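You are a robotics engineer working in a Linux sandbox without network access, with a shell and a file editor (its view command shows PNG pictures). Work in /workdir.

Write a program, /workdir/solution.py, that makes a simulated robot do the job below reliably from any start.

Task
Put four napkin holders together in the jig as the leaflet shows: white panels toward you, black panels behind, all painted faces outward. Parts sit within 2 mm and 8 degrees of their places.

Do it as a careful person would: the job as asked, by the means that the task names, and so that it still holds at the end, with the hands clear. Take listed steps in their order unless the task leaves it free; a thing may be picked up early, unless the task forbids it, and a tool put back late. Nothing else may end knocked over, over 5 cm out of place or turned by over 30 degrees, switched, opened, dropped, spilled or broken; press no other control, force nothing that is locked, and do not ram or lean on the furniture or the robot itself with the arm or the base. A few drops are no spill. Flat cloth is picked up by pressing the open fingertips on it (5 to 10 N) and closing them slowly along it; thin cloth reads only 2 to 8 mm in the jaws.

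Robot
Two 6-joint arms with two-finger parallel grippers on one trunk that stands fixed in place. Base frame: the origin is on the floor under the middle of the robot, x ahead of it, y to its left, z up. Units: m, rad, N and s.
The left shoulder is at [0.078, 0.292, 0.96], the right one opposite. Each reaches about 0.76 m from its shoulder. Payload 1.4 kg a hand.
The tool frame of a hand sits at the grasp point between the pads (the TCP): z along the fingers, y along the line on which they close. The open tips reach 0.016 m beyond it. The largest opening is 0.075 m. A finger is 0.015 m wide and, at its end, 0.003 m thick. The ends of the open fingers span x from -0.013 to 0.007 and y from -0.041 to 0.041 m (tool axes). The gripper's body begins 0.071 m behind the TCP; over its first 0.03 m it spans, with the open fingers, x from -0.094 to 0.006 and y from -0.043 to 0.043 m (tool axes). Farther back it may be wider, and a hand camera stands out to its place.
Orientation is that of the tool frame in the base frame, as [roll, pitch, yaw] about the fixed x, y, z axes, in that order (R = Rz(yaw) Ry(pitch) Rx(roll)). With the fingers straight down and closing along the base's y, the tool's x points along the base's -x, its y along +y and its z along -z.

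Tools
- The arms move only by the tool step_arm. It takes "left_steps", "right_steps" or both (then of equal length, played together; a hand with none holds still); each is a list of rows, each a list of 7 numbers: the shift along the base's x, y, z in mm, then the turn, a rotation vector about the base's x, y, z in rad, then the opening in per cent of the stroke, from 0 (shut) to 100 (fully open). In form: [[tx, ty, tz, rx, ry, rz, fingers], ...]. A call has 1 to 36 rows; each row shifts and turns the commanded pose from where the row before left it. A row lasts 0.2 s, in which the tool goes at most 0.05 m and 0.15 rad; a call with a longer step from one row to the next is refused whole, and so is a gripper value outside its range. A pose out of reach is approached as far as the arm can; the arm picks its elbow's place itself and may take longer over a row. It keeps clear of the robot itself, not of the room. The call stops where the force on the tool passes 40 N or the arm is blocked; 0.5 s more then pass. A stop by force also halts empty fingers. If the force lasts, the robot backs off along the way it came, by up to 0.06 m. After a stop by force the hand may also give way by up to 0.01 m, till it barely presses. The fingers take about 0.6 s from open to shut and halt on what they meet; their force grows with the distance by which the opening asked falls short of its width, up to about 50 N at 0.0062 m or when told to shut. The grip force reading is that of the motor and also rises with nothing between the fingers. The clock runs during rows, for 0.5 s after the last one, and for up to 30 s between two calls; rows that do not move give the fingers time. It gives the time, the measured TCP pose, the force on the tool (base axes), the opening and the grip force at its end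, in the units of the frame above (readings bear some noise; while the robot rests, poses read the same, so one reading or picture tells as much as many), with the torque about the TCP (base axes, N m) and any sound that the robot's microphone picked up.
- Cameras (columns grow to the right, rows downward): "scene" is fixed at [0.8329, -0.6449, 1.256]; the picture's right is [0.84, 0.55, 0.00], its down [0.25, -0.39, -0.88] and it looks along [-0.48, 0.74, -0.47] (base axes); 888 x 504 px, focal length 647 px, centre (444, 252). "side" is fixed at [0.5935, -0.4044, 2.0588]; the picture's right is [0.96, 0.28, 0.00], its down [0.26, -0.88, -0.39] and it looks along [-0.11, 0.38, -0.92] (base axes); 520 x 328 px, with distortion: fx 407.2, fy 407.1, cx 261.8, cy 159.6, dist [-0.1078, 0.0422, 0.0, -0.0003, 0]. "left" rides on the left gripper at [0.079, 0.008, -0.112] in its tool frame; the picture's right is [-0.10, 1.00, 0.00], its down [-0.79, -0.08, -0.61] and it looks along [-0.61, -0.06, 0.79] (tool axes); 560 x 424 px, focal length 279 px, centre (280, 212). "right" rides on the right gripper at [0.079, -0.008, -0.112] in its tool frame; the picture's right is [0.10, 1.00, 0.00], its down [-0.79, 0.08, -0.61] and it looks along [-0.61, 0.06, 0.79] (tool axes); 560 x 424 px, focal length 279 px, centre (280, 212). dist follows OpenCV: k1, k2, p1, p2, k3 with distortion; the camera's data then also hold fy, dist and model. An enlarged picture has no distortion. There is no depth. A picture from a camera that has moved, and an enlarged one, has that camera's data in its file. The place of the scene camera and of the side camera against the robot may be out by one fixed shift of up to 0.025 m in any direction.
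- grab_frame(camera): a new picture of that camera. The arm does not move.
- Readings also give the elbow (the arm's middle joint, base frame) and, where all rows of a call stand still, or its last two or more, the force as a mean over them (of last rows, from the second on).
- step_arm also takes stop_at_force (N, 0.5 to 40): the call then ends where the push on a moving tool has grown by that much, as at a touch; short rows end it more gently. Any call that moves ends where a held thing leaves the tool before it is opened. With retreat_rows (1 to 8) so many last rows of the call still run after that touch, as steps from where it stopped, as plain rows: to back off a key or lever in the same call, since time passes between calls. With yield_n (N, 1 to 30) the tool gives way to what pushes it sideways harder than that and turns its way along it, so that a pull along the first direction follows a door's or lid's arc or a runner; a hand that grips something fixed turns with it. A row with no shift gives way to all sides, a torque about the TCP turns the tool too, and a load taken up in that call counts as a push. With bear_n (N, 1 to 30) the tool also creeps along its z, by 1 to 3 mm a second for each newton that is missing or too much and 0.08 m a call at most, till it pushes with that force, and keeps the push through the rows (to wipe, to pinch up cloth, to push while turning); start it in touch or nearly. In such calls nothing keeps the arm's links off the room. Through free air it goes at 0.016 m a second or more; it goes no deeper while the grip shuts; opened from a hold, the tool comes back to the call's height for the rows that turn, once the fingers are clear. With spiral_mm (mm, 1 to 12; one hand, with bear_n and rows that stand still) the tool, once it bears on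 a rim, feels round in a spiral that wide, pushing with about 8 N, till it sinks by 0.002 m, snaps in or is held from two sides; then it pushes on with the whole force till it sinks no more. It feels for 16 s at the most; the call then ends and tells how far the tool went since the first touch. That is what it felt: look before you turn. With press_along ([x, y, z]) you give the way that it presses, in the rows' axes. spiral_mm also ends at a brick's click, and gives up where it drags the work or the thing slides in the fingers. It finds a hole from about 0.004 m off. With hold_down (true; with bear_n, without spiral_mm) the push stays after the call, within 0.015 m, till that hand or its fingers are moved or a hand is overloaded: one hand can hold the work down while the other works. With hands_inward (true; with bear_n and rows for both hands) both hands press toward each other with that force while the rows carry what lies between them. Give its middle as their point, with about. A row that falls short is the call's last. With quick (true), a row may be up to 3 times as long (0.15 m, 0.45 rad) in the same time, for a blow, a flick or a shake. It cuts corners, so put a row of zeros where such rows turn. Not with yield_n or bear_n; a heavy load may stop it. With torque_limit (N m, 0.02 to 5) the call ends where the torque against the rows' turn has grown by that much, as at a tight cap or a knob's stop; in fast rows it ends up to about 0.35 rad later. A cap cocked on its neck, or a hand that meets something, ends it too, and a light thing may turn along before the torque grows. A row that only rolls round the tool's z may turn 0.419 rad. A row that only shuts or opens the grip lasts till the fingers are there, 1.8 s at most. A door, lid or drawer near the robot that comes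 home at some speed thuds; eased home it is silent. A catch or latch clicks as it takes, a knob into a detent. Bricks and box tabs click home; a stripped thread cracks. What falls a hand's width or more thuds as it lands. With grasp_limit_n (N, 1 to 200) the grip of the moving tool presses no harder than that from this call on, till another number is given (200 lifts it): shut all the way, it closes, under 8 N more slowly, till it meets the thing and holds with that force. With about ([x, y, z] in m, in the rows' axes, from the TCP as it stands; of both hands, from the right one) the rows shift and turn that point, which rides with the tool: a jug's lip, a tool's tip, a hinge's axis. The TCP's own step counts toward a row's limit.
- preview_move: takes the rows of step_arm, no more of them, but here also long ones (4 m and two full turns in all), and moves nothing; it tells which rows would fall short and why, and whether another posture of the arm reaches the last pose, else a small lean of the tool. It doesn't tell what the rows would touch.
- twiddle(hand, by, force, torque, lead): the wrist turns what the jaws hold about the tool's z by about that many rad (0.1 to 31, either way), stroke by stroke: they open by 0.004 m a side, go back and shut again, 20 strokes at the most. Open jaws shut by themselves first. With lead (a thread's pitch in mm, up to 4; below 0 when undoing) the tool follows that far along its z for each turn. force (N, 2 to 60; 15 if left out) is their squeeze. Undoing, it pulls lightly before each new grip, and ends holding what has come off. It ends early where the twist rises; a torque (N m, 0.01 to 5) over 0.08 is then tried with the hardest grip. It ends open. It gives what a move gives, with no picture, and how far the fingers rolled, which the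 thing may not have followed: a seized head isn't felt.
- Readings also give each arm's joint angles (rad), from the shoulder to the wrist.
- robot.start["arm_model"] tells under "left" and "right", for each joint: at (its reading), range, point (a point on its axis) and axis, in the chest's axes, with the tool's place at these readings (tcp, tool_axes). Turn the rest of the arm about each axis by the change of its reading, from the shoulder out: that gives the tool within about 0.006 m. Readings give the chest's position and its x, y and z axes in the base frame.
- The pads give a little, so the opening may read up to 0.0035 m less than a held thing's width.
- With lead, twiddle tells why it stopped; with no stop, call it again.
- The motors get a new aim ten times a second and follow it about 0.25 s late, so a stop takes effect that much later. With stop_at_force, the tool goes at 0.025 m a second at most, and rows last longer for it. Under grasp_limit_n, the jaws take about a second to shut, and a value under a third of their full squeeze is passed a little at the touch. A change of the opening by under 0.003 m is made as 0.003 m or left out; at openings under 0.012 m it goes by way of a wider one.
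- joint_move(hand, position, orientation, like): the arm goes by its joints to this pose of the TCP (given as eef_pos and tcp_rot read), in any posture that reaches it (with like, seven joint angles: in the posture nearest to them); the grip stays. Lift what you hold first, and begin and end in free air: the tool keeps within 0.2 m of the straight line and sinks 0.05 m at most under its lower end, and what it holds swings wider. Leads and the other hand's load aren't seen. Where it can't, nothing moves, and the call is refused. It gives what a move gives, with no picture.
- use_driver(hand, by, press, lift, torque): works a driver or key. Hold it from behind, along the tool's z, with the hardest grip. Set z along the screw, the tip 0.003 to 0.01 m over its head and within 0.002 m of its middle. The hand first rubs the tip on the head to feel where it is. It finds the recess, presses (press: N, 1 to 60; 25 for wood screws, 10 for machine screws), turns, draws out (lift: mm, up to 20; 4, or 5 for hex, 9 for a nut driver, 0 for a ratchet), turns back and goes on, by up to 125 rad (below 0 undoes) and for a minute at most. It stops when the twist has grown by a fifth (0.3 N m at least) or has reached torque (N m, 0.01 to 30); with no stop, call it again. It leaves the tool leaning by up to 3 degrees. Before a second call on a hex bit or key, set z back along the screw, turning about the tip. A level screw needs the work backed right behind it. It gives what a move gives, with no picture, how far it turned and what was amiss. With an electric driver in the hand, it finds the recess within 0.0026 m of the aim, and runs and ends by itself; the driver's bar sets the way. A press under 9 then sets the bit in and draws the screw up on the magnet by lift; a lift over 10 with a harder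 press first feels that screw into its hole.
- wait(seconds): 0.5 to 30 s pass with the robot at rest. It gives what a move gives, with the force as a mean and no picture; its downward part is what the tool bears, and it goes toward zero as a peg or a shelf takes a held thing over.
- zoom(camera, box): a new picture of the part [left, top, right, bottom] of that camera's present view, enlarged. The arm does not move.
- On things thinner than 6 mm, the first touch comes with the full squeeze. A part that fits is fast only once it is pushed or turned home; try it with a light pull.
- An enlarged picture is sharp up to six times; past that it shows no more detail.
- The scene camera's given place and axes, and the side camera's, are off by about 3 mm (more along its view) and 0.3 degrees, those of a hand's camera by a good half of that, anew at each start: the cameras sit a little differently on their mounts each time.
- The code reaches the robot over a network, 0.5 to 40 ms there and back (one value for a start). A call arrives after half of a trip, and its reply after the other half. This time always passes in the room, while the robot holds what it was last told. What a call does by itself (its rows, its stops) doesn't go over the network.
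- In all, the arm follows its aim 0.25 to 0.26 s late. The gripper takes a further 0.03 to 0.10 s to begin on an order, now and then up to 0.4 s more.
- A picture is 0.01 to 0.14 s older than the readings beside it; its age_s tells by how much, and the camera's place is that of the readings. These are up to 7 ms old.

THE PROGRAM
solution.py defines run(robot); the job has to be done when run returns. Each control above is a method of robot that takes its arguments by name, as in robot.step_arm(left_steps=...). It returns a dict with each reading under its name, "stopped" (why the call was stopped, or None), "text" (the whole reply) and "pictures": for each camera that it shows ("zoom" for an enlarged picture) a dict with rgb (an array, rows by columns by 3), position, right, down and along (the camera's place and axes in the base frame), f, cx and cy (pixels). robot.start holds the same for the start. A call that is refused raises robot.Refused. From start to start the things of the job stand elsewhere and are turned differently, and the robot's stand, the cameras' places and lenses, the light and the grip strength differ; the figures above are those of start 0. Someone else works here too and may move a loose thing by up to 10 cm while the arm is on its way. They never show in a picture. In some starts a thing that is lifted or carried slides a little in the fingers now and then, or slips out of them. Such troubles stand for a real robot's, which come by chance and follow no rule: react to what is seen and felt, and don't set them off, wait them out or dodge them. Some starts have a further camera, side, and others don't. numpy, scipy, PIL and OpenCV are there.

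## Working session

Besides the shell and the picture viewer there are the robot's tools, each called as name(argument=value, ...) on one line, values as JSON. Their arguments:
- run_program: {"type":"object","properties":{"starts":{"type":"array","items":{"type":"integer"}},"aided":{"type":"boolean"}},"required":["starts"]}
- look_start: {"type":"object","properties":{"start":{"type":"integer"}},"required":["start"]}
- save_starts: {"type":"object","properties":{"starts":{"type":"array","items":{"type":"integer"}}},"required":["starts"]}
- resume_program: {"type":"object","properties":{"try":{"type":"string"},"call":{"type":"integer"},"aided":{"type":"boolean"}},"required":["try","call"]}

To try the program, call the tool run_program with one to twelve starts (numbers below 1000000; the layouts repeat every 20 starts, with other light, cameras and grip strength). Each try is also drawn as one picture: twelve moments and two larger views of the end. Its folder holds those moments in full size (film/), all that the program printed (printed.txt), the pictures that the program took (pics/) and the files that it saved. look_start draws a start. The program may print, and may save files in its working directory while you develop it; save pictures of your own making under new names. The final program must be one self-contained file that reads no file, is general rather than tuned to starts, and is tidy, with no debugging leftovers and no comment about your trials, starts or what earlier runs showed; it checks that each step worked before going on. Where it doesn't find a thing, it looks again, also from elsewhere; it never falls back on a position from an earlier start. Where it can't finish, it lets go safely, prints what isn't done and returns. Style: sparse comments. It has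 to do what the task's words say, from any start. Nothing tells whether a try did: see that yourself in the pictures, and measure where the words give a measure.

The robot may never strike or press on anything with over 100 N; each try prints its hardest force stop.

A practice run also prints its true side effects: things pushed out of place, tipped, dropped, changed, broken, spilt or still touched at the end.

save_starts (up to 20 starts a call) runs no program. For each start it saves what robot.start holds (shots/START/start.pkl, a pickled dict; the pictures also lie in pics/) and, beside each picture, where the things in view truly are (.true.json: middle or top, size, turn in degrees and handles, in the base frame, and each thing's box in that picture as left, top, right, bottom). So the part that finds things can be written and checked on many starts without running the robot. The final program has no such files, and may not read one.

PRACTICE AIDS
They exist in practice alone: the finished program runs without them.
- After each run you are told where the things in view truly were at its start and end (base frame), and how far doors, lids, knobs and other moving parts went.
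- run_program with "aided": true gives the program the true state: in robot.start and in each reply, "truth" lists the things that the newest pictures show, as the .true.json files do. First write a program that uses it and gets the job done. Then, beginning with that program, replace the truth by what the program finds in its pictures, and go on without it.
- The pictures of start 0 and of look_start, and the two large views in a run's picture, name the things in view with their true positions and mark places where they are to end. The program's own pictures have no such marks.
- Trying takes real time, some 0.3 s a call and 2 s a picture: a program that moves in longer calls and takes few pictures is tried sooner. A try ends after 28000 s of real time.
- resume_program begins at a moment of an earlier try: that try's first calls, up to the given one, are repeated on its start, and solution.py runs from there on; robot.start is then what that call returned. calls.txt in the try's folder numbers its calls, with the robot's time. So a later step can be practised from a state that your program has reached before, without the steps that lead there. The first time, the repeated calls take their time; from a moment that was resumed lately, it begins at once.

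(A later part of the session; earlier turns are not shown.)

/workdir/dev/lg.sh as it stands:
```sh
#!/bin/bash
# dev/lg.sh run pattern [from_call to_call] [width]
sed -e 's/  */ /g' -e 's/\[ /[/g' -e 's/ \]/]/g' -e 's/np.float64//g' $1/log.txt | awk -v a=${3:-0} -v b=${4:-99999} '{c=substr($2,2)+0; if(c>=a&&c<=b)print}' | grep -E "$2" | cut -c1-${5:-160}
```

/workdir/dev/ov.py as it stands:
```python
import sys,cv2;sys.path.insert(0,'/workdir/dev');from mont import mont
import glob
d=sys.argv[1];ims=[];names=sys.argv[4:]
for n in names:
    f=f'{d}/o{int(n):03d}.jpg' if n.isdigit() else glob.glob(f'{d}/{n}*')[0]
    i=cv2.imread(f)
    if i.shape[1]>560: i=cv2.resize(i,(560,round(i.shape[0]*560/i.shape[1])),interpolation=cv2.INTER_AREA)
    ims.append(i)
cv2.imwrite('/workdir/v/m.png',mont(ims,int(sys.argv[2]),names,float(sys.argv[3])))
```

View /workdir/v/m.png

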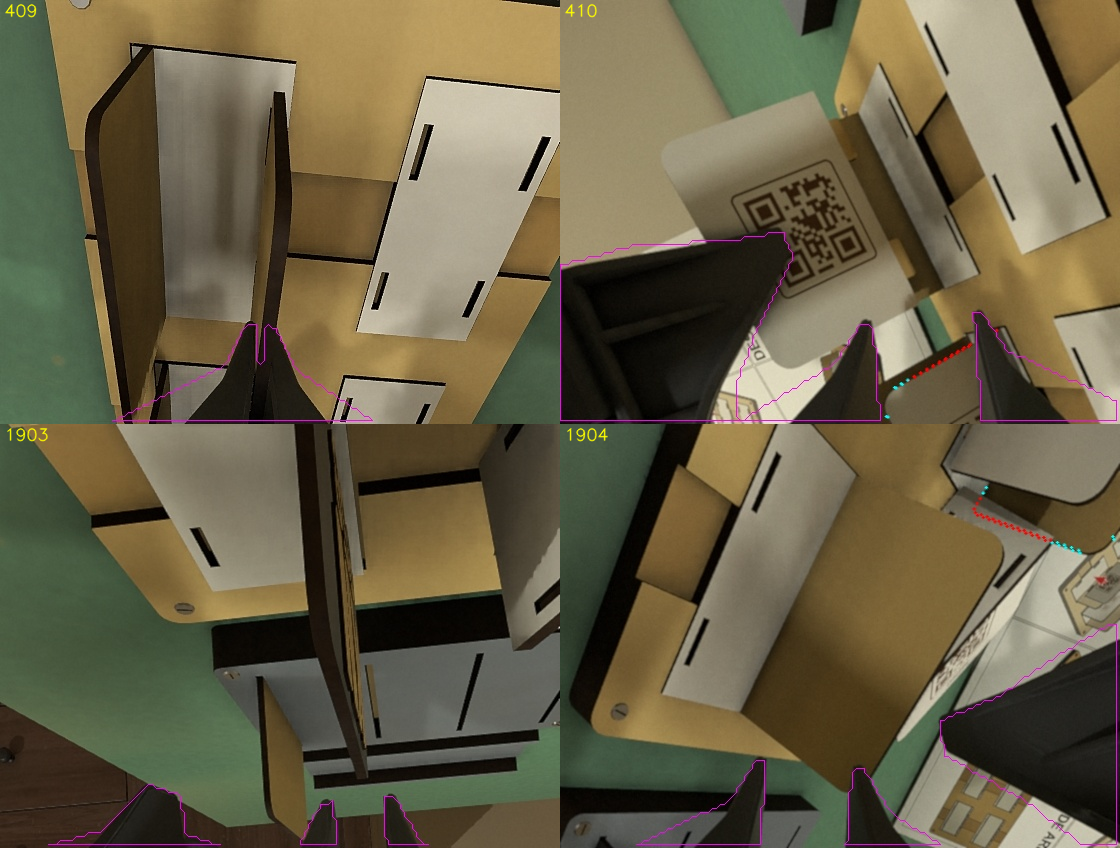

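```bash
cd /workdir && echo 189; dev/lg.sh runs/047_start189 "CHOOSE|HOLD|INSERT|HAND_OVER|FINAL|SETBACK|STOP|RIGHT" 590 870 150; echo 186; dev/lg.sh runs/047_start186 "CHOOSE|GRIP|SETBACK|STOP| [lr] [0-9]+ cmd" 90 160 170 | head -60
```

```text
189
1242.7 c599 HOLD right [1.52 0. 56.34 0. 120.07 -0.] [inf inf]
1242.7 c599 HAND_OVER right 
1280.6 c614 HOLD left [37.78 0. 11.69 -0. -89.56 0.] [inf inf]
1280.6 c614 HAND_OVER left 
1326.9 c632 HOLD right [-25.93 0. 56.26 -0. -142.28 0.] [inf 1.19]
1326.9 c632 INSERT right black
1349.0 c639 SETBACK the left hand has no view of it
1353.0 c640 HOLD right [-25.93 0. 56.26 -0. -142.28 0.] [inf 1.19]
1353.0 c640 INSERT right black
1356.8 c644 SETBACK the left hand has no view of it
1360.8 c645 HOLD right [-25.93 0. 56.26 -0. -142.28 0.] [inf 1.2]
1360.8 c645 HAND_OVER right 
1393.0 c659 HOLD left [37.22 0. 11.81 0. -67.29 0.] [inf inf]
1393.0 c659 HAND_OVER left 
1433.7 c675 HOLD right [-26.28 0. 56.69 -0. -142.54 0.] [inf 1.22]
1433.7 c675 INSERT right black
1453.9 c681 SETBACK the left hand has no view of it
1457.8 c682 HOLD right [-26.28 0. 56.69 -0. -142.54 0.] [inf 1.22]
1457.8 c682 INSERT right black
1461.7 c686 SETBACK the left hand has no view of it
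1465.7 c687 HOLD right [-26.28 0. 56.69 -0. -142.54 0.] [inf 1.22]
1465.7 c687 HAND_OVER right 
1502.8 c704 HOLD left [38.16 0. 10.92 -0. -67.47 -0.] [inf inf]
1502.8 c704 HAND_OVER left 
1548.5 c722 HOLD right [-24.33 0. 55.55 -0. -142.43 0.] [inf 1.21]
1548.5 c722 INSERT right black
1570.6 c730 SETBACK the left hand has no view of it
1574.5 c731 HOLD right [-24.33 0. 55.55 -0. -142.43 0.] [inf 1.21]
1574.5 c731 INSERT right black
1577.3 c734 SETBACK the left hand has no view of it
1581.2 c735 HOLD right [-24.33 0. 55.55 -0. -142.43 0.] [inf 1.21]
1581.2 c735 HAND_OVER right 
1618.2 c750 HOLD left [36.18 0. 10.24 0. -67.29 0.] [inf inf]
1618.2 c750 HAND_OVER left 
1660.8 c766 HOLD right [-25.98 0. 56.88 -0. -142.81 0.] [inf 1.27]
1660.8 c766 INSERT right black
1685.9 c774 SETBACK the left hand has no view of it
1690.0 c775 HOLD right [-25.98 0. 56.88 -0. -142.81 0.] [inf 1.27]
1690.0 c775 INSERT right black
1693.8 c779 SETBACK the left hand has no view of it
1697.9 c780 HOLD right [-25.98 0. 56.88 -0. -142.81 0.] [inf 1.26]
1697.9 c780 HAND_OVER right 
1733.0 c794 HOLD left [38.24 0. 12.2 0. -67.5 0.] [inf inf]
1733.0 c794 HAND_OVER left 
1779.8 c812 HOLD right [-25.28 0. 56.02 -0. -142.45 0.] [inf 1.21]
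1779.8 c812 INSERT right black
1800.9 c818 SETBACK the left hand has no view of it
1805.1 c819 HOLD right [-25.28 0. 56.02 -0. -142.45 0.] [inf 1.22]
1805.1 c819 INSERT right black
1849.3 c858 FINAL err [-0.29 -0.15 0.45 -0.8 0.04 0.04]
1849.3 c858 CHOOSE black [230. -72. 11.5 0. 0. 0.] [(185.4)] ('left', array([-26., 0., 57., 0., 120., 0.]), array([41.39]))
186
 168.5 c90 r 23 cmd [-1.6 -0.7 -12.8 -7.7 3.2 0.6] got [-2.9 -1.1 -8.4 -7.9 3.6 0.2] F [-1. -3. 5.] open 48.7 e0.91/1.15 
 170.2 c92 r 3 cmd [0. 0. 0. 0. 0. 0.] got [0.1 0. -0.6 0.1 -0.1 0.] F [1. -1. 1.] open 58.8 e0.91/1.15 
 171.9 c93 r 6 cmd [-0.2 -0.2 45.5 -0.1 0.1 -0.] got [0.5 -0.4 41.3 -0.2 0.1 -0.1] F [0. 1. -1.] open 58.8 e0.85/1.09 
 173.9 c95 CHOOSE base [-374.85 46.28 20.41 -0. -0.01 -1.59] [(-35.9), (-53.4)] ('left', array([-5.34, 0. , 12.49, 0. , 160.5 , 0.]), array([6.63]))
 186.0 c97 r 51 cmd [126.3 -396. 227.5 -5. 4.9 27.4] got [98.6 -393.4 233.3 -3.7 9.6 26.3] F [1. 1. 1.] open 58.8 e1.49/1.73 
 186.9 c98 r 2 cmd [-0.4 0.1 -0.9 0.3 0.1 0.6] got [-2.1 -0.4 -1.4 0.5 0.4 0.7] F [-0. -1. -2.] open 58.8 e1.51/1.75 
 188.2 c99 l 3 cmd [0. 0. 0. 0. 0. 0.] got [-0. -0. 0. 0.1 -0. -0.] F [0. 1. -0.] open 69.7 e1.50/1.74 
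 194.0 c100 l 26 cmd [-24.8 13. -162.8 6.9 9.7 -53.5] got [-23.7 13.8 -161.2 9.8 12.7 -52.1] F [0. -1. 2.] open 69.7 e2.21/2.44 
 196.5 c101 l 10 cmd [21.7 -64.5 -65.2 -13.6 -7. -12.5] got [20.2 -64.4 -66.6 -13. -6. -13.5] F [-0. -2. -0.] open 69.7 e2.40/2.63 
 198.1 c104 l 3 cmd [-0.1 -0.8 -31.1 -0.2 0.1 0.3] got [0.1 -2.1 -32.2 -0.1 0.1 -0.2] F [0. 1. -0.] open 69.7 e2.47/2.71 
 198.9 c106 l 4 cmd [0.4 0.4 -15.5 -0.2 -0.1 0.3] got [-0.4 0.5 -0.9 -0.1 0.1 0.2] F [-0. -1. 0.] open 69.7 e2.46/2.71 {'stop_at_force': 28}
 199.8 c107 l 2 cmd [-0.3 -0.2 4.3 0. 0.1 -0.] got [0.3 -0.8 3.5 0.2 -0.1 -0.] F [0. 1. 0.] open 69.7 e2.46/2.70 
 199.8 c107 SETBACK the left arm is held back
 199.8 c107 CHOOSE base [-374.17 45.81 19.49 -0.13 -0.2 -1.72] [(-34.9), (-51.0)] ('left', array([-7.01, 0. , 12.44, 0. , 154. , 0.]), array([8.95]))
 202.1 c108 l 6 cmd [-0.8 28.1 26.7 7.8 -3.3 -3.8] got [-0.7 28.6 29.1 8.1 -3. -3.4] F [1. 0. -1.] open 69.7 e2.44/2.68 
 203.6 c109 l 5 cmd [1.3 -28.2 -0.7 -8.7 -3.9 3.8] got [-0.3 -26.3 -1.9 -8.6 -3.8 3.] F [0. 1. 1.] open 69.7 e2.44/2.68 
 205.0 c112 l 2 cmd [-0.4 -0.7 -28.9 -0.1 0.1 0.4] got [-0.5 -0.6 -19.9 -0.1 0. 0.3] F [-1. -0. 0.] open 69.7 e2.48/2.72 
 206.1 c114 l 1 cmd [0.1 -0.3 -9.3 -0.1 0. 0.] got [0.1 0.1 0.1 -0. -0. 0.] F [-0. 0. -0.] open 69.7 e2.48/2.72 
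 207.2 c116 l 1 cmd [0.1 -0.3 -9.3 -0.1 -0. 0.] got [0. 0. 0. 0. 0. 0.] F [-0. -1. 1.] open 69.7 e2.48/2.72 
 208.2 c118 l 1 cmd [0.1 -0.3 -9.3 -0.1 0. 0.] got [0. 0. 0. 0. 0. 0.] F [1. 0. 0.] open 69.7 e2.48/2.72 
 209.2 c120 l 6 cmd [0.1 -0.3 -25.3 -0.1 0. 0.] got [0. 0. 0. 0. 0. 0.] F [0. 0. -0.] open 69.7 e2.48/2.72 {'stop_at_force': 28}
 210.2 c121 l 2 cmd [-0.1 -0.3 4.3 0. -0. -0.] got [-0.6 -0.6 3.8 0. 0. 0.] F [0. 0. -1.] open 69.7 e2.48/2.72 
 210.2 c121 SETBACK the left arm is held back
 210.2 c121 CHOOSE base [-374.51 45.92 20.15 -0.04 -0.19 -1.65] [(-34.0), (-50.8)] ('left', array([-11.01, 0. , 12.44, 0. , 154. , 0.]), array([9.24]))
 212.0 c122 l 4 cmd [-3. 0. 16.2 -0.2 -0.1 0.] got [-3.3 0.3 15.5 -0.6 0.1 0.3] F [0. -1. -1.] open 69.7 e2.44/2.68 
 213.8 c125 l 2 cmd [-0.4 0.1 -28.5 0.4 0.2 -0.1] got [0.2 0.4 -24. 0.6 0.1 -0.5] F [0. -0. 1.] open 69.7 e2.49/2.73 
 214.8 c127 l 1 cmd [-0.4 -0. -4.2 -0.1 0.2 0.3] got [-0.1 -0.4 -0.4 -0. -0. 0.] F [-1. -1. 1.] open 69.7 e2.49/2.73 
 215.8 c129 l 1 cmd [-0.4 0.2 -3.8 -0.1 0.2 0.3] got [0. 0. 0. 0. 0. 0.] F [0. 0. 0.] open 69.7 e2.49/2.73 
 216.9 c131 l 1 cmd [-0.4 0.2 -3.8 -0.1 0.2 0.3] got [-0.1 -0.1 -0.1 0. 0. 0.] F [-1. -0. 1.] open 69.7 e2.49/2.73 
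 217.9 c133 l 4 cmd [-0.3 0.1 -19.9 -0. 0.2 0.3] got [0. 0. 0. 0. 0. 0.] F [1. 0. 1.] open 69.7 e2.49/2.73 {'stop_at_force': 28}
 218.8 c134 l 2 cmd [-0. -0.3 4.1 0. -0. -0.1] got [0.4 0.3 3.8 0.1 -0.1 0.] F [-1. 1. -2.] open 69.7 e2.49/2.73 
 218.8 c134 SETBACK the left arm is held back
 220.6 c135 l 6 cmd [0.1 0.2 45.2 -0. 0. 0.] got [0.1 -0.8 44.9 -0. -0. 0.] F [0. 1. -0.] open 69.7 e2.39/2.62 
 220.6 c135 CHOOSE base [-375.17 46.4 20.23 0.05 0.2 -1.48] [(-33.9), (-50.0)] ('left', array([6.4 , 0. , 12.18, 0. , 147.5 , 0.]), array([9.95]))
 222.9 c136 l 7 cmd [16.7 1.3 -25.1 -0.1 -6.2 0.8] got [15.8 0.9 -23.8 -0.5 -5.8 0.2] F [1. 1. 1.] open 69.7 e2.46/2.70 
 224.1 c139 l 2 cmd [0.6 -0.5 -29.6 0. -0.6 0.] got [0.4 -0.4 -0.9 0.1 -0. -0.] F [-0. 0. 1.] open 69.7 e2.46/2.70 
 225.0 c140 l 2 cmd [-0.2 -0.4 4.1 0. 0.1 -0.] got [-0.4 -0.4 3.7 0. 0. 0.] F [0. 1. -1.] open 69.7 e2.46/2.70 
 225.0 c140 SETBACK the left arm is held back
 225.0 c140 CHOOSE base [-374.81 46.06 20.19 -0.01 -0.07 -1.55] [(-33.9), (-50.8)] ('left', array([-1.81, 0. , 11.91, 0. , 173.5 , 0.]), array([9.2]))
 228.6 c141 l 13 cmd [-14.1 27.1 18. 6. 22.3 -0.4] got [-9.7 24.8 15.3 6. 20.7 1.8] F [-1. -0. -1.] open 69.7 e2.30/2.54 
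 229.9 c142 l 4 cmd [1.9 -23.3 -16.4 -5.5 4.6 -0.5] got [2. -23.9 -18.1 -5.7 4.8 -0.4] F [-1. -1. -2.] open 69.7 e2.29/2.53 
 231.2 c145 l 2 cmd [-0.3 -0.3 -29.7 0.1 -0. -0.2] got [0. -0.3 -28.9 0. -0.1 -0.] F [-0. 0. 0.] open 69.7 e2.35/2.58 
 232.7 c147 l 4 cmd [-0.3 -0.3 -16.7 0.1 -0. -0.1] got [-0.2 -0.4 -17.3 -0.1 0.1 -0.4] F [-1. -0. 1.] open 69.7 e2.37/2.61 {'stop_at_force': 28}
 232.7 c148 GRIP err [-0.13 -0.18 -0.58 -0.24 0.12 -0.09]
 234.2 c149 l 3 cmd [0. 0. 0. 0. 0. 0.] got [-0.4 0.2 -0.7 0.2 -0.2 0.1] F [-0. 0. -0.] open 48.7 e2.38/2.62 
 235.7 c150 l 5 cmd [0.1 0.1 18.1 -0. 0. -0.] got [-0.3 -0.1 17.5 -0.1 0. 0.] F [0. -0. -2.] open 48.7 e2.35/2.59 
 236.6 c151 l 2 cmd [0.4 0.2 27.6 0.1 0. -0.1] got [1.3 -0.1 27.6 0.3 0.3 -0.2] F [-0. 1. -1.] open 48.7 e2.30/2.54 
 238.5 c153 l 5 cmd [61.6 51.4 51.1 10.3 -9.4 -2.2] got [61.9 48.5 55. 9.6 -9.7 -2.4] F [1. 2. 0.] open 48.7 e2.12/2.36 
 246.9 c155 l 37 cmd [246.8 -32. -52.6 -7.7 9.3 3.9] got [248.1 -49.1 -56.5 -9.6 8.9 3.9] F [-3. -1. 1.] open 48.7 e1.02/1.26 
 247.9 c156 l 2 cmd [-0.4 1.2 -1.6 -0.4 0.4 0.] got [-0. 2.4 -2.6 -0.6 0.8 0.1] F [4. 1. -0.] open 48.7 e0.99/1.23 
 249.5 c159 l 2 cmd [0.3 0.6 -29.3 0.2 -0.9 0.1] got [0.4 0.6 -28.2 0.3 -1.1 0.1] F [-3. -2. 1.] open 48.7 e1.06/1.30 
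```

```bash
cd /workdir && echo 182; dev/lg.sh runs/047_start182 "CHOOSE|GRIP|SETBACK|STOP|STROKE|HOLD| [lr] [0-9]+ cmd" 170 225 170 | head -50;  dev/lg.sh runs/047_start182 "STOP" ; echo 188;  dev/lg.sh runs/047_start188 "CHOOSE|HOLD|INSERT|HAND_OVER|FINAL|SETBACK|STOP|RIGHT|LOOK|LAND" 570 760 130
```

```text
182
 309.7 c170 r 1 cmd [0.6 9.5 -0.1 0.1 0. -0.4] got [2. 9.1 1.6 0.5 -0.1 -0.2] F [-6. -3. 2.] open 0.0 e0.80/1.04 {'stop_at_force': 28}
 311.5 c172 r 2 cmd [-3.8 -16.1 -13.4 -0.7 0.4 2.4] got [-5.6 -14.7 -12.7 -0.5 0.7 2.1] F [2. 1. -1.] open 0.0 e0.86/1.10 {'stop_at_force': 28}
 312.4 c174 r 1 cmd [-0.2 -4.1 1. 0.1 -0.3 -2.1] got [-1.1 -3.6 -0.2 -0.2 -0.5 -1.6] F [4. 1. -0.] open 0.0 e0.91/1.16 {'stop_at_force': 28}
 313.4 c176 r 1 cmd [0.1 -0.7 1.3 -0. -0. -1.6] got [0.5 -1.5 0.3 -0.3 0.3 -1.4] F [4. 4. -2.] open 0.0 e0.92/1.17 {'stop_at_force': 28}
 314.4 c178 r 1 cmd [0.5 0.5 0.2 0. -0.2 1.4] got [1.7 0.9 2.7 0.1 -0.7 0.9] F [-5. -3. 1.] open 0.0 e0.91/1.16 {'stop_at_force': 28}
 318.6 c180 r 17 cmd [-37.4 32.7 15.8 0.5 0.3 0.] got [-35.9 30.2 11.6 -0.2 0. 0.3] F [0. 1. -2.] open 0.0 e1.03/1.27 {'stop_at_force': 28}
 319.5 c181 r 2 cmd [-0.2 -0.2 29.9 0. -0. 0.] got [1.7 -0.8 29.3 -0.1 0.1 -0.2] F [1. 0. -1.] open 0.0 e1.01/1.26 
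 326.3 c183 r 29 cmd [-34.3 35. 91. 13.2 50. -58.5] got [-34.7 32.4 91.7 10.6 44.8 -62.9] F [3. 3. 0.] open 0.0 e0.72/0.96 
 327.2 c184 r 2 cmd [2.5 -0.7 -0.6 -0.2 0.1 0.] got [3.6 -0.1 3.5 0.1 0.1 -0.1] F [-4. -4. -1.] open 0.0 e0.68/0.93 
 327.2 c185 CHOOSE base [428.12 -47.46 17.69 16.16 10.09 116.88] [(40.6)] None
 327.2 c185 STROKE right push [470.03 -69.37 18.25 -119.75 57.46 16.85] [-31.59 -17.27 0.] to [415.83 -51.27 20.4 -0. 0. 90.93]
 347.3 c187 r 49 cmd [86.8 11.8 -104. -28.9 -108.2 146.6] got [86.3 10. -109.8 38.7 100.5 -139.4] F [-5. -4. 0.] open 0.0 e0.37/0.61 
 348.4 c188 r 3 cmd [1.2 -0.6 0.9 -0.5 0.2 0.3] got [0.2 -2.3 -2.5 -0.5 0.5 0.3] F [-9. -8. -1.] open 0.0 e0.33/0.57 
 348.4 c190 CHOOSE base [442.92 -41.9 17.1 16.47 9.75 116.87] [(43.3)] None
 348.4 c190 STROKE right push [421.82 14.22 26.73 -91.92 84.4 -1.25] [37.91 -74.96 -0.] to [453.05 -106.31 5.5 -0. 0. 82.66]
 358.3 c191 STOP stopped in row 2 (right hand): the force on the tool passed its limit at 40 N (the readings are from after the stop); the commanded pose is now the me
 358.3 c191 r 22 cmd [-59.4 88.2 17.9 11.1 -1.4 -33.1] got [-6.4 -2.6 -16.3 -1.3 1.5 0.1] F [-11. -8. -3.] open 0.0 e0.34/0.57 
 358.3 c191 SETBACK the right arm was stopped on its way: stopped in row 2 (right hand): the force on the tool passed its limit at 40 N (the readings are from after the s
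 360.0 c192 STOP stopped in row 6 (right hand): the force on the tool passed its limit at 40 N (the readings are from after the stop); the commanded pose is now the me
 360.0 c192 r 9 cmd [-0.3 -0.3 45. 0. -0. 0.] got [-3. -2.7 32.8 -0.5 0.5 -0.] F [2. 2. -1.] open 0.0 e0.34/0.58 
 360.0 c192 CHOOSE base [442.92 -41.9 17.1 16.47 9.75 116.87] [(45.0)] None
 360.0 c192 STROKE right push [391.75 -1.16 32.64 -102.17 76.52 -4.37] [28.89 -57.11 -0.] to [475.21 -77.49 5.5 -0. -0. 145.05]
 373.2 c193 r 27 cmd [-80.4 77.6 7.9 6.5 -8.4 -25.4] got [-69.6 80.7 5.8 2.3 -11.7 -25.] F [2. 3. -0.] open 0.0 e0.77/1.01 
 374.1 c194 r 2 cmd [-1. -2.3 -3.3 0.3 0.9 -0.1] got [-1.3 -1.7 -1.9 0.6 0.9 -0.1] F [-3. -4. 0.] open 0.0 e0.79/1.03 
 374.1 c196 CHOOSE base [426.23 -52.8 18.76 17.47 11.28 117.13] [(54.4)] None
 374.1 c196 STROKE right push [469.42 -71.83 16.14 -122.42 58.42 11.16] [-55.84 -31.28 0.] to [403.72 -55.75 18.22 -8.92 -13.25 69.31]
 390.0 c197 r 25 cmd [87.3 -71.9 -22.3 -9.6 3.9 23.1] got [80.1 -75.3 -16.5 -5.9 6.3 22.6] F [-5. -4. 2.] open 0.0 e0.36/0.61 
 391.0 c198 r 2 cmd [-0.5 0.7 -2.2 -0.1 0. 0.3] got [-0.4 0.7 -3.1 -0.1 0.1 0.2] F [-3. -2. -0.] open 0.0 e0.35/0.60 
 391.0 c200 SETBACK a base part is no longer where it was
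 397.8 c202 r 27 cmd [-133.4 20.8 80.7 -45.5 -30.1 18.1] got [-125.1 18.6 83.9 -45. -30.2 24.1] F [-2. -6. -0.] open 0.0 e0.60/0.84 
 398.8 c203 r 2 cmd [-0.8 -0.5 0.3 0. -0.2 -0.1] got [-0.6 -0.2 0.2 -0.3 -0. 0.] F [2. 4. 1.] open 0.0 e0.60/0.84 
 398.8 c204 CHOOSE base [427.72 -48.16 18.27 15.99 10.41 116.84] [(59.0)] None
 398.8 c204 STROKE right push [406.77 5.45 30.75 -89.52 83.08 -6.87] [37.95 -74.94 -0.] to [437.92 -112.6 7.01 2.99 2.64 82.71]
 409.1 c205 r 15 cmd [6.3 59.2 4.5 41.3 3.4 -21.7] got [9.4 60.5 -1.1 39. 1. -25.1] F [-2. -2. 0.] open 0.0 e0.70/0.94 
 412.5 c206 r 14 cmd [53. -0.7 -63.7 31.5 13.2 -17.8] got [52.2 1.9 -62.4 30.4 11.5 -20.7] F [0. -1. 1.] open 0.0 e0.69/0.93 
 413.4 c207 r 2 cmd [0.3 -1.8 -3.5 0.1 0.4 -0.1] got [0.9 -1.3 -4.5 0.2 0.1 -0.2] F [2. 3. -1.] open 0.0 e0.69/0.94 
 415.7 c210 r 2 cmd [1.2 -5. -16.5 0.7 0.9 0.4] got [0.2 -5.8 -18.2 0.5 1.3 0.1] F [-4. -4. 2.] open 0.0 e0.73/0.98 {'stop_at_force': 28}
 417.0 c212 r 1 cmd [-0.3 -1.9 0.4 -0.2 -0.3 -0.] got [-1.2 -3.1 -3.1 -0.2 0.2 -0.1] F [2. 3. -1.] open 0.0 e0.76/1.00 {'stop_at_force': 28}
 418.3 c214 r 1 cmd [5.3 -1.3 3.4 0.1 -1.1 -0.2] got [5.5 -0.6 4.2 0.4 -1.3 0.2] F [-1. -1. 1.] open 0.0 e0.76/1.00 {'stop_at_force': 28}
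 419.7 c216 r 1 cmd [-3. 4.8 -0.7 -0.3 0.2 -0.5] got [-1.1 5.1 2.5 0.1 -0.3 -0.4] F [-2. -3. 2.] open 0.0 e0.73/0.97 {'stop_at_force': 28}
 421.3 c218 r 1 cmd [-5.9 -2.5 -13.4 -0.8 1.2 0.4] got [-7.2 -2.8 -13.4 -1.2 1.1 0.2] F [3. 5. -2.] open 0.0 e0.75/0.99 {'stop_at_force': 28}
 427.6 c220 r 26 cmd [40.6 -76.2 15.5 -0.6 -0.7 -0.1] got [38.6 -75.9 12.8 0.5 0.4 -0.5] F [1. 1. -1.] open 0.0 e1.07/1.31 {'stop_at_force': 28}
 428.5 c221 r 2 cmd [-0.2 -0.2 30. 0. -0. -0.] got [-0.6 0.4 29.7 -0. 0. -0.] F [3. 2. -2.] open 0.0 e1.07/1.31 
 435.1 c223 r 28 cmd [-62.9 -10.2 59.2 -64.2 -11.8 34.6] got [-63. -16.1 66.4 -60.2 -11.3 41.2] F [-1. -3. -1.] open 0.0 e0.77/1.01 
 435.1 c224 CHOOSE base [445.88 -72.07 14.63 12.99 8.13 113.54] [(55.1)] None
 435.1 c224 STROKE right push [481.29 -78.69 16.34 -122.18 56.88 8.37] [-43.62 -20.03 0.] to [415.42 -78.16 20.4 0. -0. 85.06]
 448.3 c225 r 26 cmd [109.7 9.2 -93.4 40.5 25.3 -7.1] got [102.2 9. -98.3 40.3 26.1 -11.8] F [3. 3. -1.] open 0.0 e0.40/0.64 
 358.3 c191 STOP stopped in row 2 (right hand): the force on the tool passed its limit at 40 N (the readings are from after the stop); the commanded pose is now
 360.0 c192 STOP stopped in row 6 (right hand): the force on the tool passed its limit at 40 N (the readings are from after the stop); the commanded pose is now
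 460.9 c230 STOP stopped in row 2 (right hand): the force on the tool passed its limit at 40 N (the readings are from after the stop); the commanded pose is now
 463.7 c233 STOP stopped in row 7 (right hand): the force on the tool passed its limit at 40 N (the readings are from after the stop); the commanded pose is now
188
1107.8 c584 HOLD right [-1.82 0. 56.6 0. -164.61 -0.] [0.94 inf]
1107.8 c584 INSERT right white
1124.8 c593 LOOK err [-0.9 -0.04 33.29 0.12 0.35 -0.33]
1127.6 c596 LOOK err [-0.78 -0.25 16.45 0.08 -0.23 -0.08]
1129.0 c599 LOOK err [0.1 0.07 7.44 -0. -0.14 -0.05]
1131.6 c602 LOOK err [0.29 -0.15 2.43 0.4 -0.47 -0.19]
1131.6 c602 LAND [0.29 -0.15 2.43 0.4 -0.47 -0.19]
1134.1 c605 LOOK err [0.26 -0.03 2.3 -0.07 -0.56 -0.25]
1136.6 c608 LOOK err [-0.24 -0.08 2.95 -0.1 -0.51 -0.17]
1139.1 c611 LOOK err [-0.64 -0.26 2.02 -0.63 0.01 -0.12]
1141.4 c614 LOOK err [-0.67 -0.32 3.64 -0.53 -1.17 0.11]
1141.4 c614 SETBACK the white part lies badly in the hand
1144.9 c615 HOLD right [-0.78 0.27 53.71 0.29 -160.1 -0.14] [inf inf]
1144.9 c615 HAND_OVER right 
1189.1 c632 HOLD left [-37.43 0. 11.48 -0. 97.36 -0.] [inf inf]
1189.1 c632 HAND_OVER left 
1231.1 c650 HOLD right [0.53 0. 56.76 -0. -165.16 0.] [1.01 inf]
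1231.1 c650 INSERT right white
1264.8 c662 LOOK err [-1.15 -0.25 32.32 -0.44 -0.68 -0.48]
1267.6 c665 LOOK err [-1.96 -1.57 13.3 -0.58 0.01 0.45]
1269.1 c668 LOOK err [0.2 -0.2 7.36 -0.1 -0.05 0.07]
1271.8 c671 LOOK err [-0.11 -0.57 1.67 0.04 0.19 0.12]
1271.8 c671 LAND [-0.11 -0.57 1.67 0.04 0.19 0.12]
1274.1 c674 LOOK err [0.07 -0.36 1.34 -0.05 0.16 0.21]
1276.6 c677 LOOK err [0. -0.26 1.84 0.43 -0.05 0.01]
1278.9 c680 LOOK err [-0.05 -0.21 1.63 0.08 -0.1 -0.09]
1281.2 c683 LOOK err [-0.22 -0.7 3.61 -0.41 -0.45 0.05]
1281.2 c683 SETBACK the white part lies badly in the hand
1284.9 c684 HOLD right [1.31 0.3 54.98 0.25 -164.46 -1.02] [inf inf]
1284.9 c684 HAND_OVER right 
1324.8 c700 HOLD left [-38.2 0. 11.39 -0. 97.27 -0.] [inf inf]
1324.8 c700 HAND_OVER left 
1365.2 c717 HOLD right [0.1 0. 56.57 0. -164.95 -0.] [1. inf]
1365.2 c717 INSERT right white
1395.7 c728 LOOK err [0.59 -2.24 29.26 -0.6 -0.77 -0.26]
1398.5 c731 LOOK err [-1.33 -1.32 13.13 -0.26 -0.02 0.47]
1399.9 c734 LOOK err [-1.01 -0.66 6.4 -0.32 0.17 0.17]
1401.6 c737 LOOK err [-0.81 0.3 7.78 -0.08 0.12 0.08]
1404.2 c740 SETBACK the white part is not to be made out in the hand
1408.8 c741 HOLD right [0.12 0.18 56.54 0.32 -164.92 -0.7] [0.91 inf]
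1408.8 c741 INSERT right white
1434.2 c753 LOOK err [-1.1 0.04 29.93 -0. -0.17 -0.2]
1436.9 c756 LOOK err [-0.87 0.3 14.59 -0.08 -0.07 -0.09]
1438.3 c759 LOOK err [-1.17 0.03 8.4 -0.14 -0.12 -0.11]
```

```bash
cd /workdir && dev/lg.sh runs/047_start188 "." 598 614 170 | grep -v VERIFY | head -40; dev/lg.sh runs/047_start188 "LOOK|LAND|FINAL| r [0-9]+ cmd" 756 790 150 | head -20; dev/lg.sh runs/047_start188 "." 737 740 170; cat dev/t_noview.py
```

```text
1129.0 c598 cam r598z 0.89 158 [-0.52 0.31 0.24 0.04 -0.13 0.01] o508
1129.0 c599 cam l599z 0.97 316 [-0.01 0.1 0.03 -0.04 -0.01 -0.] o509
1129.0 c599 fit base ['r598z', 'l599z'] 0.99 212 moved [0.13 0.07 0. -0. -0. 0.04] at [-63.71 -45.81 17.48 0.01 -0.01 -0.26] o510 o511
1129.0 c599 fit white ['r598z', 'l599z'] 0.71 162 moved [0.58 0.16 -0.71 -0. 0.19 0.] at [-63.69 -65.75 24.91 0.01 -0.14 -0.31] o512 o513
1129.0 c599 LOOK err [0.1 0.07 7.44 -0. -0.14 -0.05]
1131.6 c600 r 7 cmd [-0. 0. -9.9 0. 0.1 0.] got [-0.5 -0.6 -5.9 0. 0.3 0.] F [1. 3. 7.] open 2.2 e0.91/1.15 
1131.6 c601 cam r601z 0.92 158 [-0.31 0.16 -0.03 0. -0.24 -0.01] o514
1131.6 c602 cam l602z 0.97 316 [-0.04 0.04 -0.07 -0.02 0.01 0.01] o515
1131.6 c602 fit base ['r601z', 'l602z'] 0.93 161 moved [-0.11 0.08 -0. -0. -0. 0.06] at [-63.82 -45.73 17.47 0.01 -0.01 -0.2] o516 o517
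1131.6 c602 fit white ['r601z', 'l602z'] 0.54 103 moved [0.46 0.29 0.82 0.37 -0.52 -0.1] at [-63.59 -65.88 19.9 0.41 -0.48 -0.4] o518 o519
1131.6 c602 fit white ['r601z', 'l602z'] 0.57 110 moved [1.25 0.49 1.04 0.6 -1.07 -0.31] at [-62.8 -65.69 20.12 0.64 -1.02 -0.6] o520 o521
1131.6 c602 LOOK err [0.29 -0.15 2.43 0.4 -0.47 -0.19]
1131.6 c602 LAND [0.29 -0.15 2.43 0.4 -0.47 -0.19]
1134.1 c603 r 5 cmd [0.2 0.6 -4.2 -0.4 0.5 0.2] got [-1.1 0.3 -1.1 -0.6 1.3 0.2] F [-0. -2. 10.] open 2.2 e0.88/1.12 
1134.1 c604 cam r604z 0.97 164 [0.81 0.42 0.99 0.05 -0.04 -0.16] o522
1134.1 c605 cam l605z 0.95 309 [-0.06 0.04 0.06 -0.02 -0.02 -0.02] o523
1134.1 c605 fit base ['r604z', 'l605z'] 0.88 167 moved [0.06 0.13 0. -0. -0. 0.08] at [-63.75 -45.61 17.47 0.01 -0.01 -0.13] o524 o525
1134.1 c605 fit white ['r604z', 'l605z'] 0.56 109 moved [1.44 0.1 -0.01 0.08 -1.39 -0.03] at [-63.53 -65.64 19.77 -0.06 -0.57 -0.38] o526 o527
1134.1 c605 fit white ['r604z', 'l605z'] 0.56 109 moved [2.67 0.42 0.53 0.44 -2.39 -0.24] at [-62.3 -65.32 20.31 0.3 -1.56 -0.6] o528 o529
1134.1 c605 LOOK err [0.26 -0.03 2.3 -0.07 -0.56 -0.25]
1136.6 c606 r 5 cmd [0.3 0.1 -4.2 0.1 0.6 0.2] got [-1. -0.2 -0.7 -0. 0.9 0.1] F [2. -1. 13.] open 2.2 e0.88/1.12 
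1136.6 c607 cam r607z 1.00 164 [0.72 0.33 0.66 0.03 -0.02 -0.09] o530
1136.6 c608 cam l608z 0.98 318 [-0.02 0.01 -0.04 -0.01 0. -0.01] o531
1136.6 c608 fit base ['r607z', 'l608z'] 0.82 159 moved [-0.1 0.09 -0. -0. -0. 0.02] at [-63.85 -45.52 17.47 0.01 -0.01 -0.1] o532 o533
1136.6 c608 fit white ['r607z', 'l608z'] 0.55 109 moved [0.52 -0.08 0.75 -0.07 -0.92 0.11] at [-64.13 -65.6 20.42 -0.09 -0.52 -0.28] o534 o535
1136.6 c608 fit white ['r607z', 'l608z'] 0.53 109 moved [-1.72 -1.44 0.44 -1.26 0.33 0.33] at [-66.37 -66.96 20.11 -1.29 0.72 -0.07] o536 o537
1136.6 c608 LOOK err [-0.24 -0.08 2.95 -0.1 -0.51 -0.17]
1139.1 c609 r 5 cmd [0.7 0.1 -4.8 0.1 0.5 0.1] got [-0.5 0.2 -1.3 -0.1 2. 0.1] F [4. -3. 16.] open 2.2 e0.87/1.11 
1139.1 c610 cam r610z 0.99 166 [0.58 0.09 1.04 0.05 0.1 -0.08] o538
1139.1 c611 cam l611z 0.98 318 [-0.01 -0. 0.14 -0.01 -0.03 -0.01] o539
1139.1 c611 fit base ['r610z', 'l611z'] 0.87 170 moved [-0.24 -0.04 -0. 0. -0. -0.02] at [-64.09 -45.55 17.47 0.01 -0.01 -0.12] o540 o541
1139.1 c611 fit white ['r610z', 'l611z'] 0.56 111 moved [1.47 -0.56 -0.53 -0.52 -1.62 0.05] at [-64.78 -65.82 19.48 -0.62 -0. -0.24] o542 o543
1139.1 c611 fit white ['r610z', 'l611z'] 0.56 111 moved [2.08 -0.28 -0.31 -0.25 -2.12 -0.05] at [-64.16 -65.54 19.71 -0.35 -0.5 -0.34] o544 o545
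1139.1 c611 LOOK err [-0.64 -0.26 2.02 -0.63 0.01 -0.12]
1141.4 c612 r 4 cmd [0. 0. 16. -0. 0. -0.] got [0.3 0.6 3.8 0.1 -0.9 0.3] F [-0. -2. 1.] open 2.2 e0.86/1.10 
1141.4 c613 cam r613z 0.99 160 [-1.86 -0.14 -2.51 -0.21 -0.33 0.16] o546
1141.4 c614 cam l614z 0.94 304 [-0.05 0.07 -0.01 -0. -0.01 -0.01] o547
1141.4 c614 fit base ['r613z', 'l614z'] 0.91 159 moved [0.22 0.15 -0. -0. -0. 0.19] at [-63.87 -45.4 17.47 0.01 -0.01 0.07] o548 o549
1141.4 c614 fit white ['r613z', 'l614z'] 0.53 107 moved [-0.11 0.13 -0.01 0.15 0.04 -0.03] at [-64.52 -65.72 21.11 -0.52 -1.19 0.19] o550 o551
1141.4 c614 fit white ['r613z', 'l614z'] 0.55 109 moved [0.29 0.34 0.09 0.35 -0.2 -0.07] at [-64.12 -65.5 21.21 -0.32 -1.42 0.14] o552 o553
1436.9 c756 LOOK err [-0.87 0.3 14.59 -0.08 -0.07 -0.09]
1438.3 c757 r 1 cmd [0.6 -0.2 -6.6 0.1 0. 0.] got [0.7 -0.1 -6.7 0. 0. -0.1] F [-1. -0. -1.] open 2.2 e0.88/1.12 
1438.3 c759 LOOK err [-1.17 0.03 8.4 -0.14 -0.12 -0.11]
1441.2 c760 r 8 cmd [0.7 0. -10.9 0.1 0.1 0.1] got [0.5 -1.1 -7.8 0.6 0.4 -0.1] F [0. 1. 7.] open 2.2 e0.92/1.16 
1441.2 c762 LOOK err [-0.05 -0.18 1.07 0.64 -0.16 -0.01]
1441.2 c762 LAND [-0.05 -0.18 1.07 0.64 -0.16 -0.01]
1443.8 c763 r 4 cmd [0.2 0.9 -2.9 -0.6 0.2 -0.] got [-0.2 0.6 -0.8 -0.7 0.5 0.] F [-0. -5. 8.] open 2.2 e0.90/1.13 
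1443.8 c765 LOOK err [-0.4 -0.25 1.03 -0.13 -0.06 -0.04]
1446.2 c766 r 4 cmd [0.5 0.1 -3. 0.1 0.1 0.] got [-1. -0.3 -0.6 0. 0.7 0.] F [1. -0. 11.] open 2.2 e0.90/1.14 
1446.2 c768 LOOK err [-0.29 -0.19 0.69 -0.19 -0.12 -0.05]
1448.4 c769 r 3 cmd [0. 0. 0. 0. 0. 0.] got [1.8 0.1 -8.4 -0.4 -0.6 0.3] F [-0. -3. -1.] open 12.1 e0.89/1.13 
1450.3 c770 r 7 cmd [-1.8 -0.1 53.3 0.4 0.5 -0.4] got [-1.3 1.1 50.7 0.5 -0. -0.3] F [-1. -2. -1.] open 12.1 e0.81/1.06 
1452.3 c773 FINAL err [-0.45 -0.25 0.65 -0.55 -0.08 0.]
1465.5 c775 r 50 cmd [259.7 -377.8 180.8 9.6 -35.7 22.4] got [276.7 -384.4 191.5 3.9 -33.1 26.1] F [2. 0. 1.] open 12.1 e1.50/1.74 
1401.6 c737 cam l737z 1.00 239 [0.01 0.44 0.25 -0.09 0. 0.] o701
1401.6 c737 fit base ['r736z', 'l737z'] 0.92 228 moved [-0.07 -0.07 0. 0. 0. 0.01] at [-63.65 -45.51 17.47 0.01 -0.02 0.05] o702 o703
1401.6 c737 fit white ['r736z', 'l737z'] 0.70 214 moved [-0.01 0.17 0.47 0.19 -0. -0.09] at [-64.44 -65.21 25.24 -0.07 0.11 0.14] o704 o705
1401.6 c737 LOOK err [-0.81 0.3 7.78 -0.08 0.12 0.08]
1404.2 c738 r 7 cmd [0.5 -0.1 -10.3 0. -0.1 -0.] got [0.9 -0.5 -7.3 -0.1 0. -0.1] F [-2. -3. 1.] open 2.2 e0.90/1.14 
1404.2 c739 cam r739z 0.92 159 [-0.01 0.07 0.68 -0.04 -0.06 -0.05] o706
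1404.2 c740 cam l740z 1.00 242 [-0.02 0.38 0.25 -0.07 0.02 -0.] o707
1404.2 c740 fit base ['r739z', 'l740z'] 0.89 186 moved [0.01 0.1 0. -0. 0. -0.01] at [-63.64 -45.41 17.47 0.01 -0.02 0.04] o708 o709
1404.2 c740 fit white ['r739z', 'l740z'] 0.44 115 moved [0.15 -0. -0.05 -0.03 -0.24 0.09] at [-63.19 -65.9 18.54 -0.22 -0.13 0.11] o710 o711
1404.2 c740 fit white ['r739z', 'l740z'] 0.44 115 moved [0.15 0.01 -0.05 -0.03 -0.24 0.1] at [-63.19 -65.89 18.54 -0.22 -0.13 0.12] o712 o713
1404.2 c740 fit white ['r739z', 'l740z'] 0.28 63 moved [12.97 -0.92 -4.18 -0.78 -17.54 0.52] at [-68.11 -66.89 16.92 -1.13 4.56 0.5] o714 o715
1404.2 c740 fit white ['r739z', 'l740z'] 0.28 65 moved [-0.29 -2.33 -2.22 -1.92 17.98 -0.36] at [-46.24 -68.19 20.68 -2.09 -3.91 -0.11] o716 o717
1404.2 c740 fit white ['r739z', 'l740z'] 0.14 41 moved [0.89 -0.29 -5.45 0.2 -2.31 -4.04] at [-95.68 -66.35 24.63 1.43 41.78 -3.43] o718 o719
1404.2 c740 fit white ['r739z', 'l740z'] 0.25 49 moved [-3.18 3.86 2.43 3.23 42.74 2.03] at [-34.62 -62.02 35.84 3.51 -1.13 0.41] o720 o721
1404.2 c740 fit white ['r739z', 'l740z'] 0.49 108 moved [-5.66 0.65 -6.72 0.25 23.74 -0.42] at [-113.25 -65.52 37.49 0.22 89.84 0.34] o722 o723
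1404.2 c740 fit white ['r739z', 'l740z'] 0.49 44 moved [5.74 -3.53 -8.23 2.38 -24.88 -6.26] at [-16.19 -69.47 40.37 -1.43 -90.69 -7.7] o724 o725
1404.2 c740 fit white ['r739z', 'l740z'] 0.31 81 moved [-0.61 0.52 -6.37 1.22 2.51 -0.53] at [-113.11 -65.76 55.07 0.99 90.6 1.18] o726 o727
1404.2 c740 fit white ['r739z', 'l740z'] 0.31 38 moved [6.6 1.26 -0.17 3.41 -3.38 -0.2] at [-12.19 -64.77 66.06 2.7 -91.22 -3.42] o728 o729
1404.2 c740 SETBACK the white part is not to be made out in the hand
exec(open('dev/mock.py').read().split("if __name__")[0])
_face=Arm.face
def face(self,target,**w):
    try: return _face(self,target,**w)
    except Setback:
        print('FAIL',self.side,np.mean(target,0)*1e3,'other q',self.other.q,'mine',self.q)
        for b in self.other.bodies(): print('   ',six(b.T)[:3])
        vs=list(itertools.islice(self.viewpoints(target,**w),20)); print(len(vs),[self.route(q) is not None for q in vs[:8]])
        for q in vs[:5]: print('   ',q,six(self.cell.rig.frames(self,q)[-1]@self.mount)[:3])
        for f in ([0,-.82,.57],[-.6,-.5,.6],[0,.7,.7],[-.6,.5,.6],[0,0,1]):
            for z in (.004,.04):
                vs=list(itertools.islice(self.viewpoints(target+[0,0,z-.004],**{**w,'facing':np.array(f)}),20)); print(f,z,len(vs),vs and six(self.cell.rig.frames(self,vs[0])[-1]@self.mount)[:3])
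        raise SystemExit
Arm.face=face
setup(int(sys.argv[1])%20,int(sys.argv[1])).work()
```

```bash
cd /workdir && python3 dev/ov.py runs/047_start188 2 1.0 534 535 710 711
```

```text
(no output)
```

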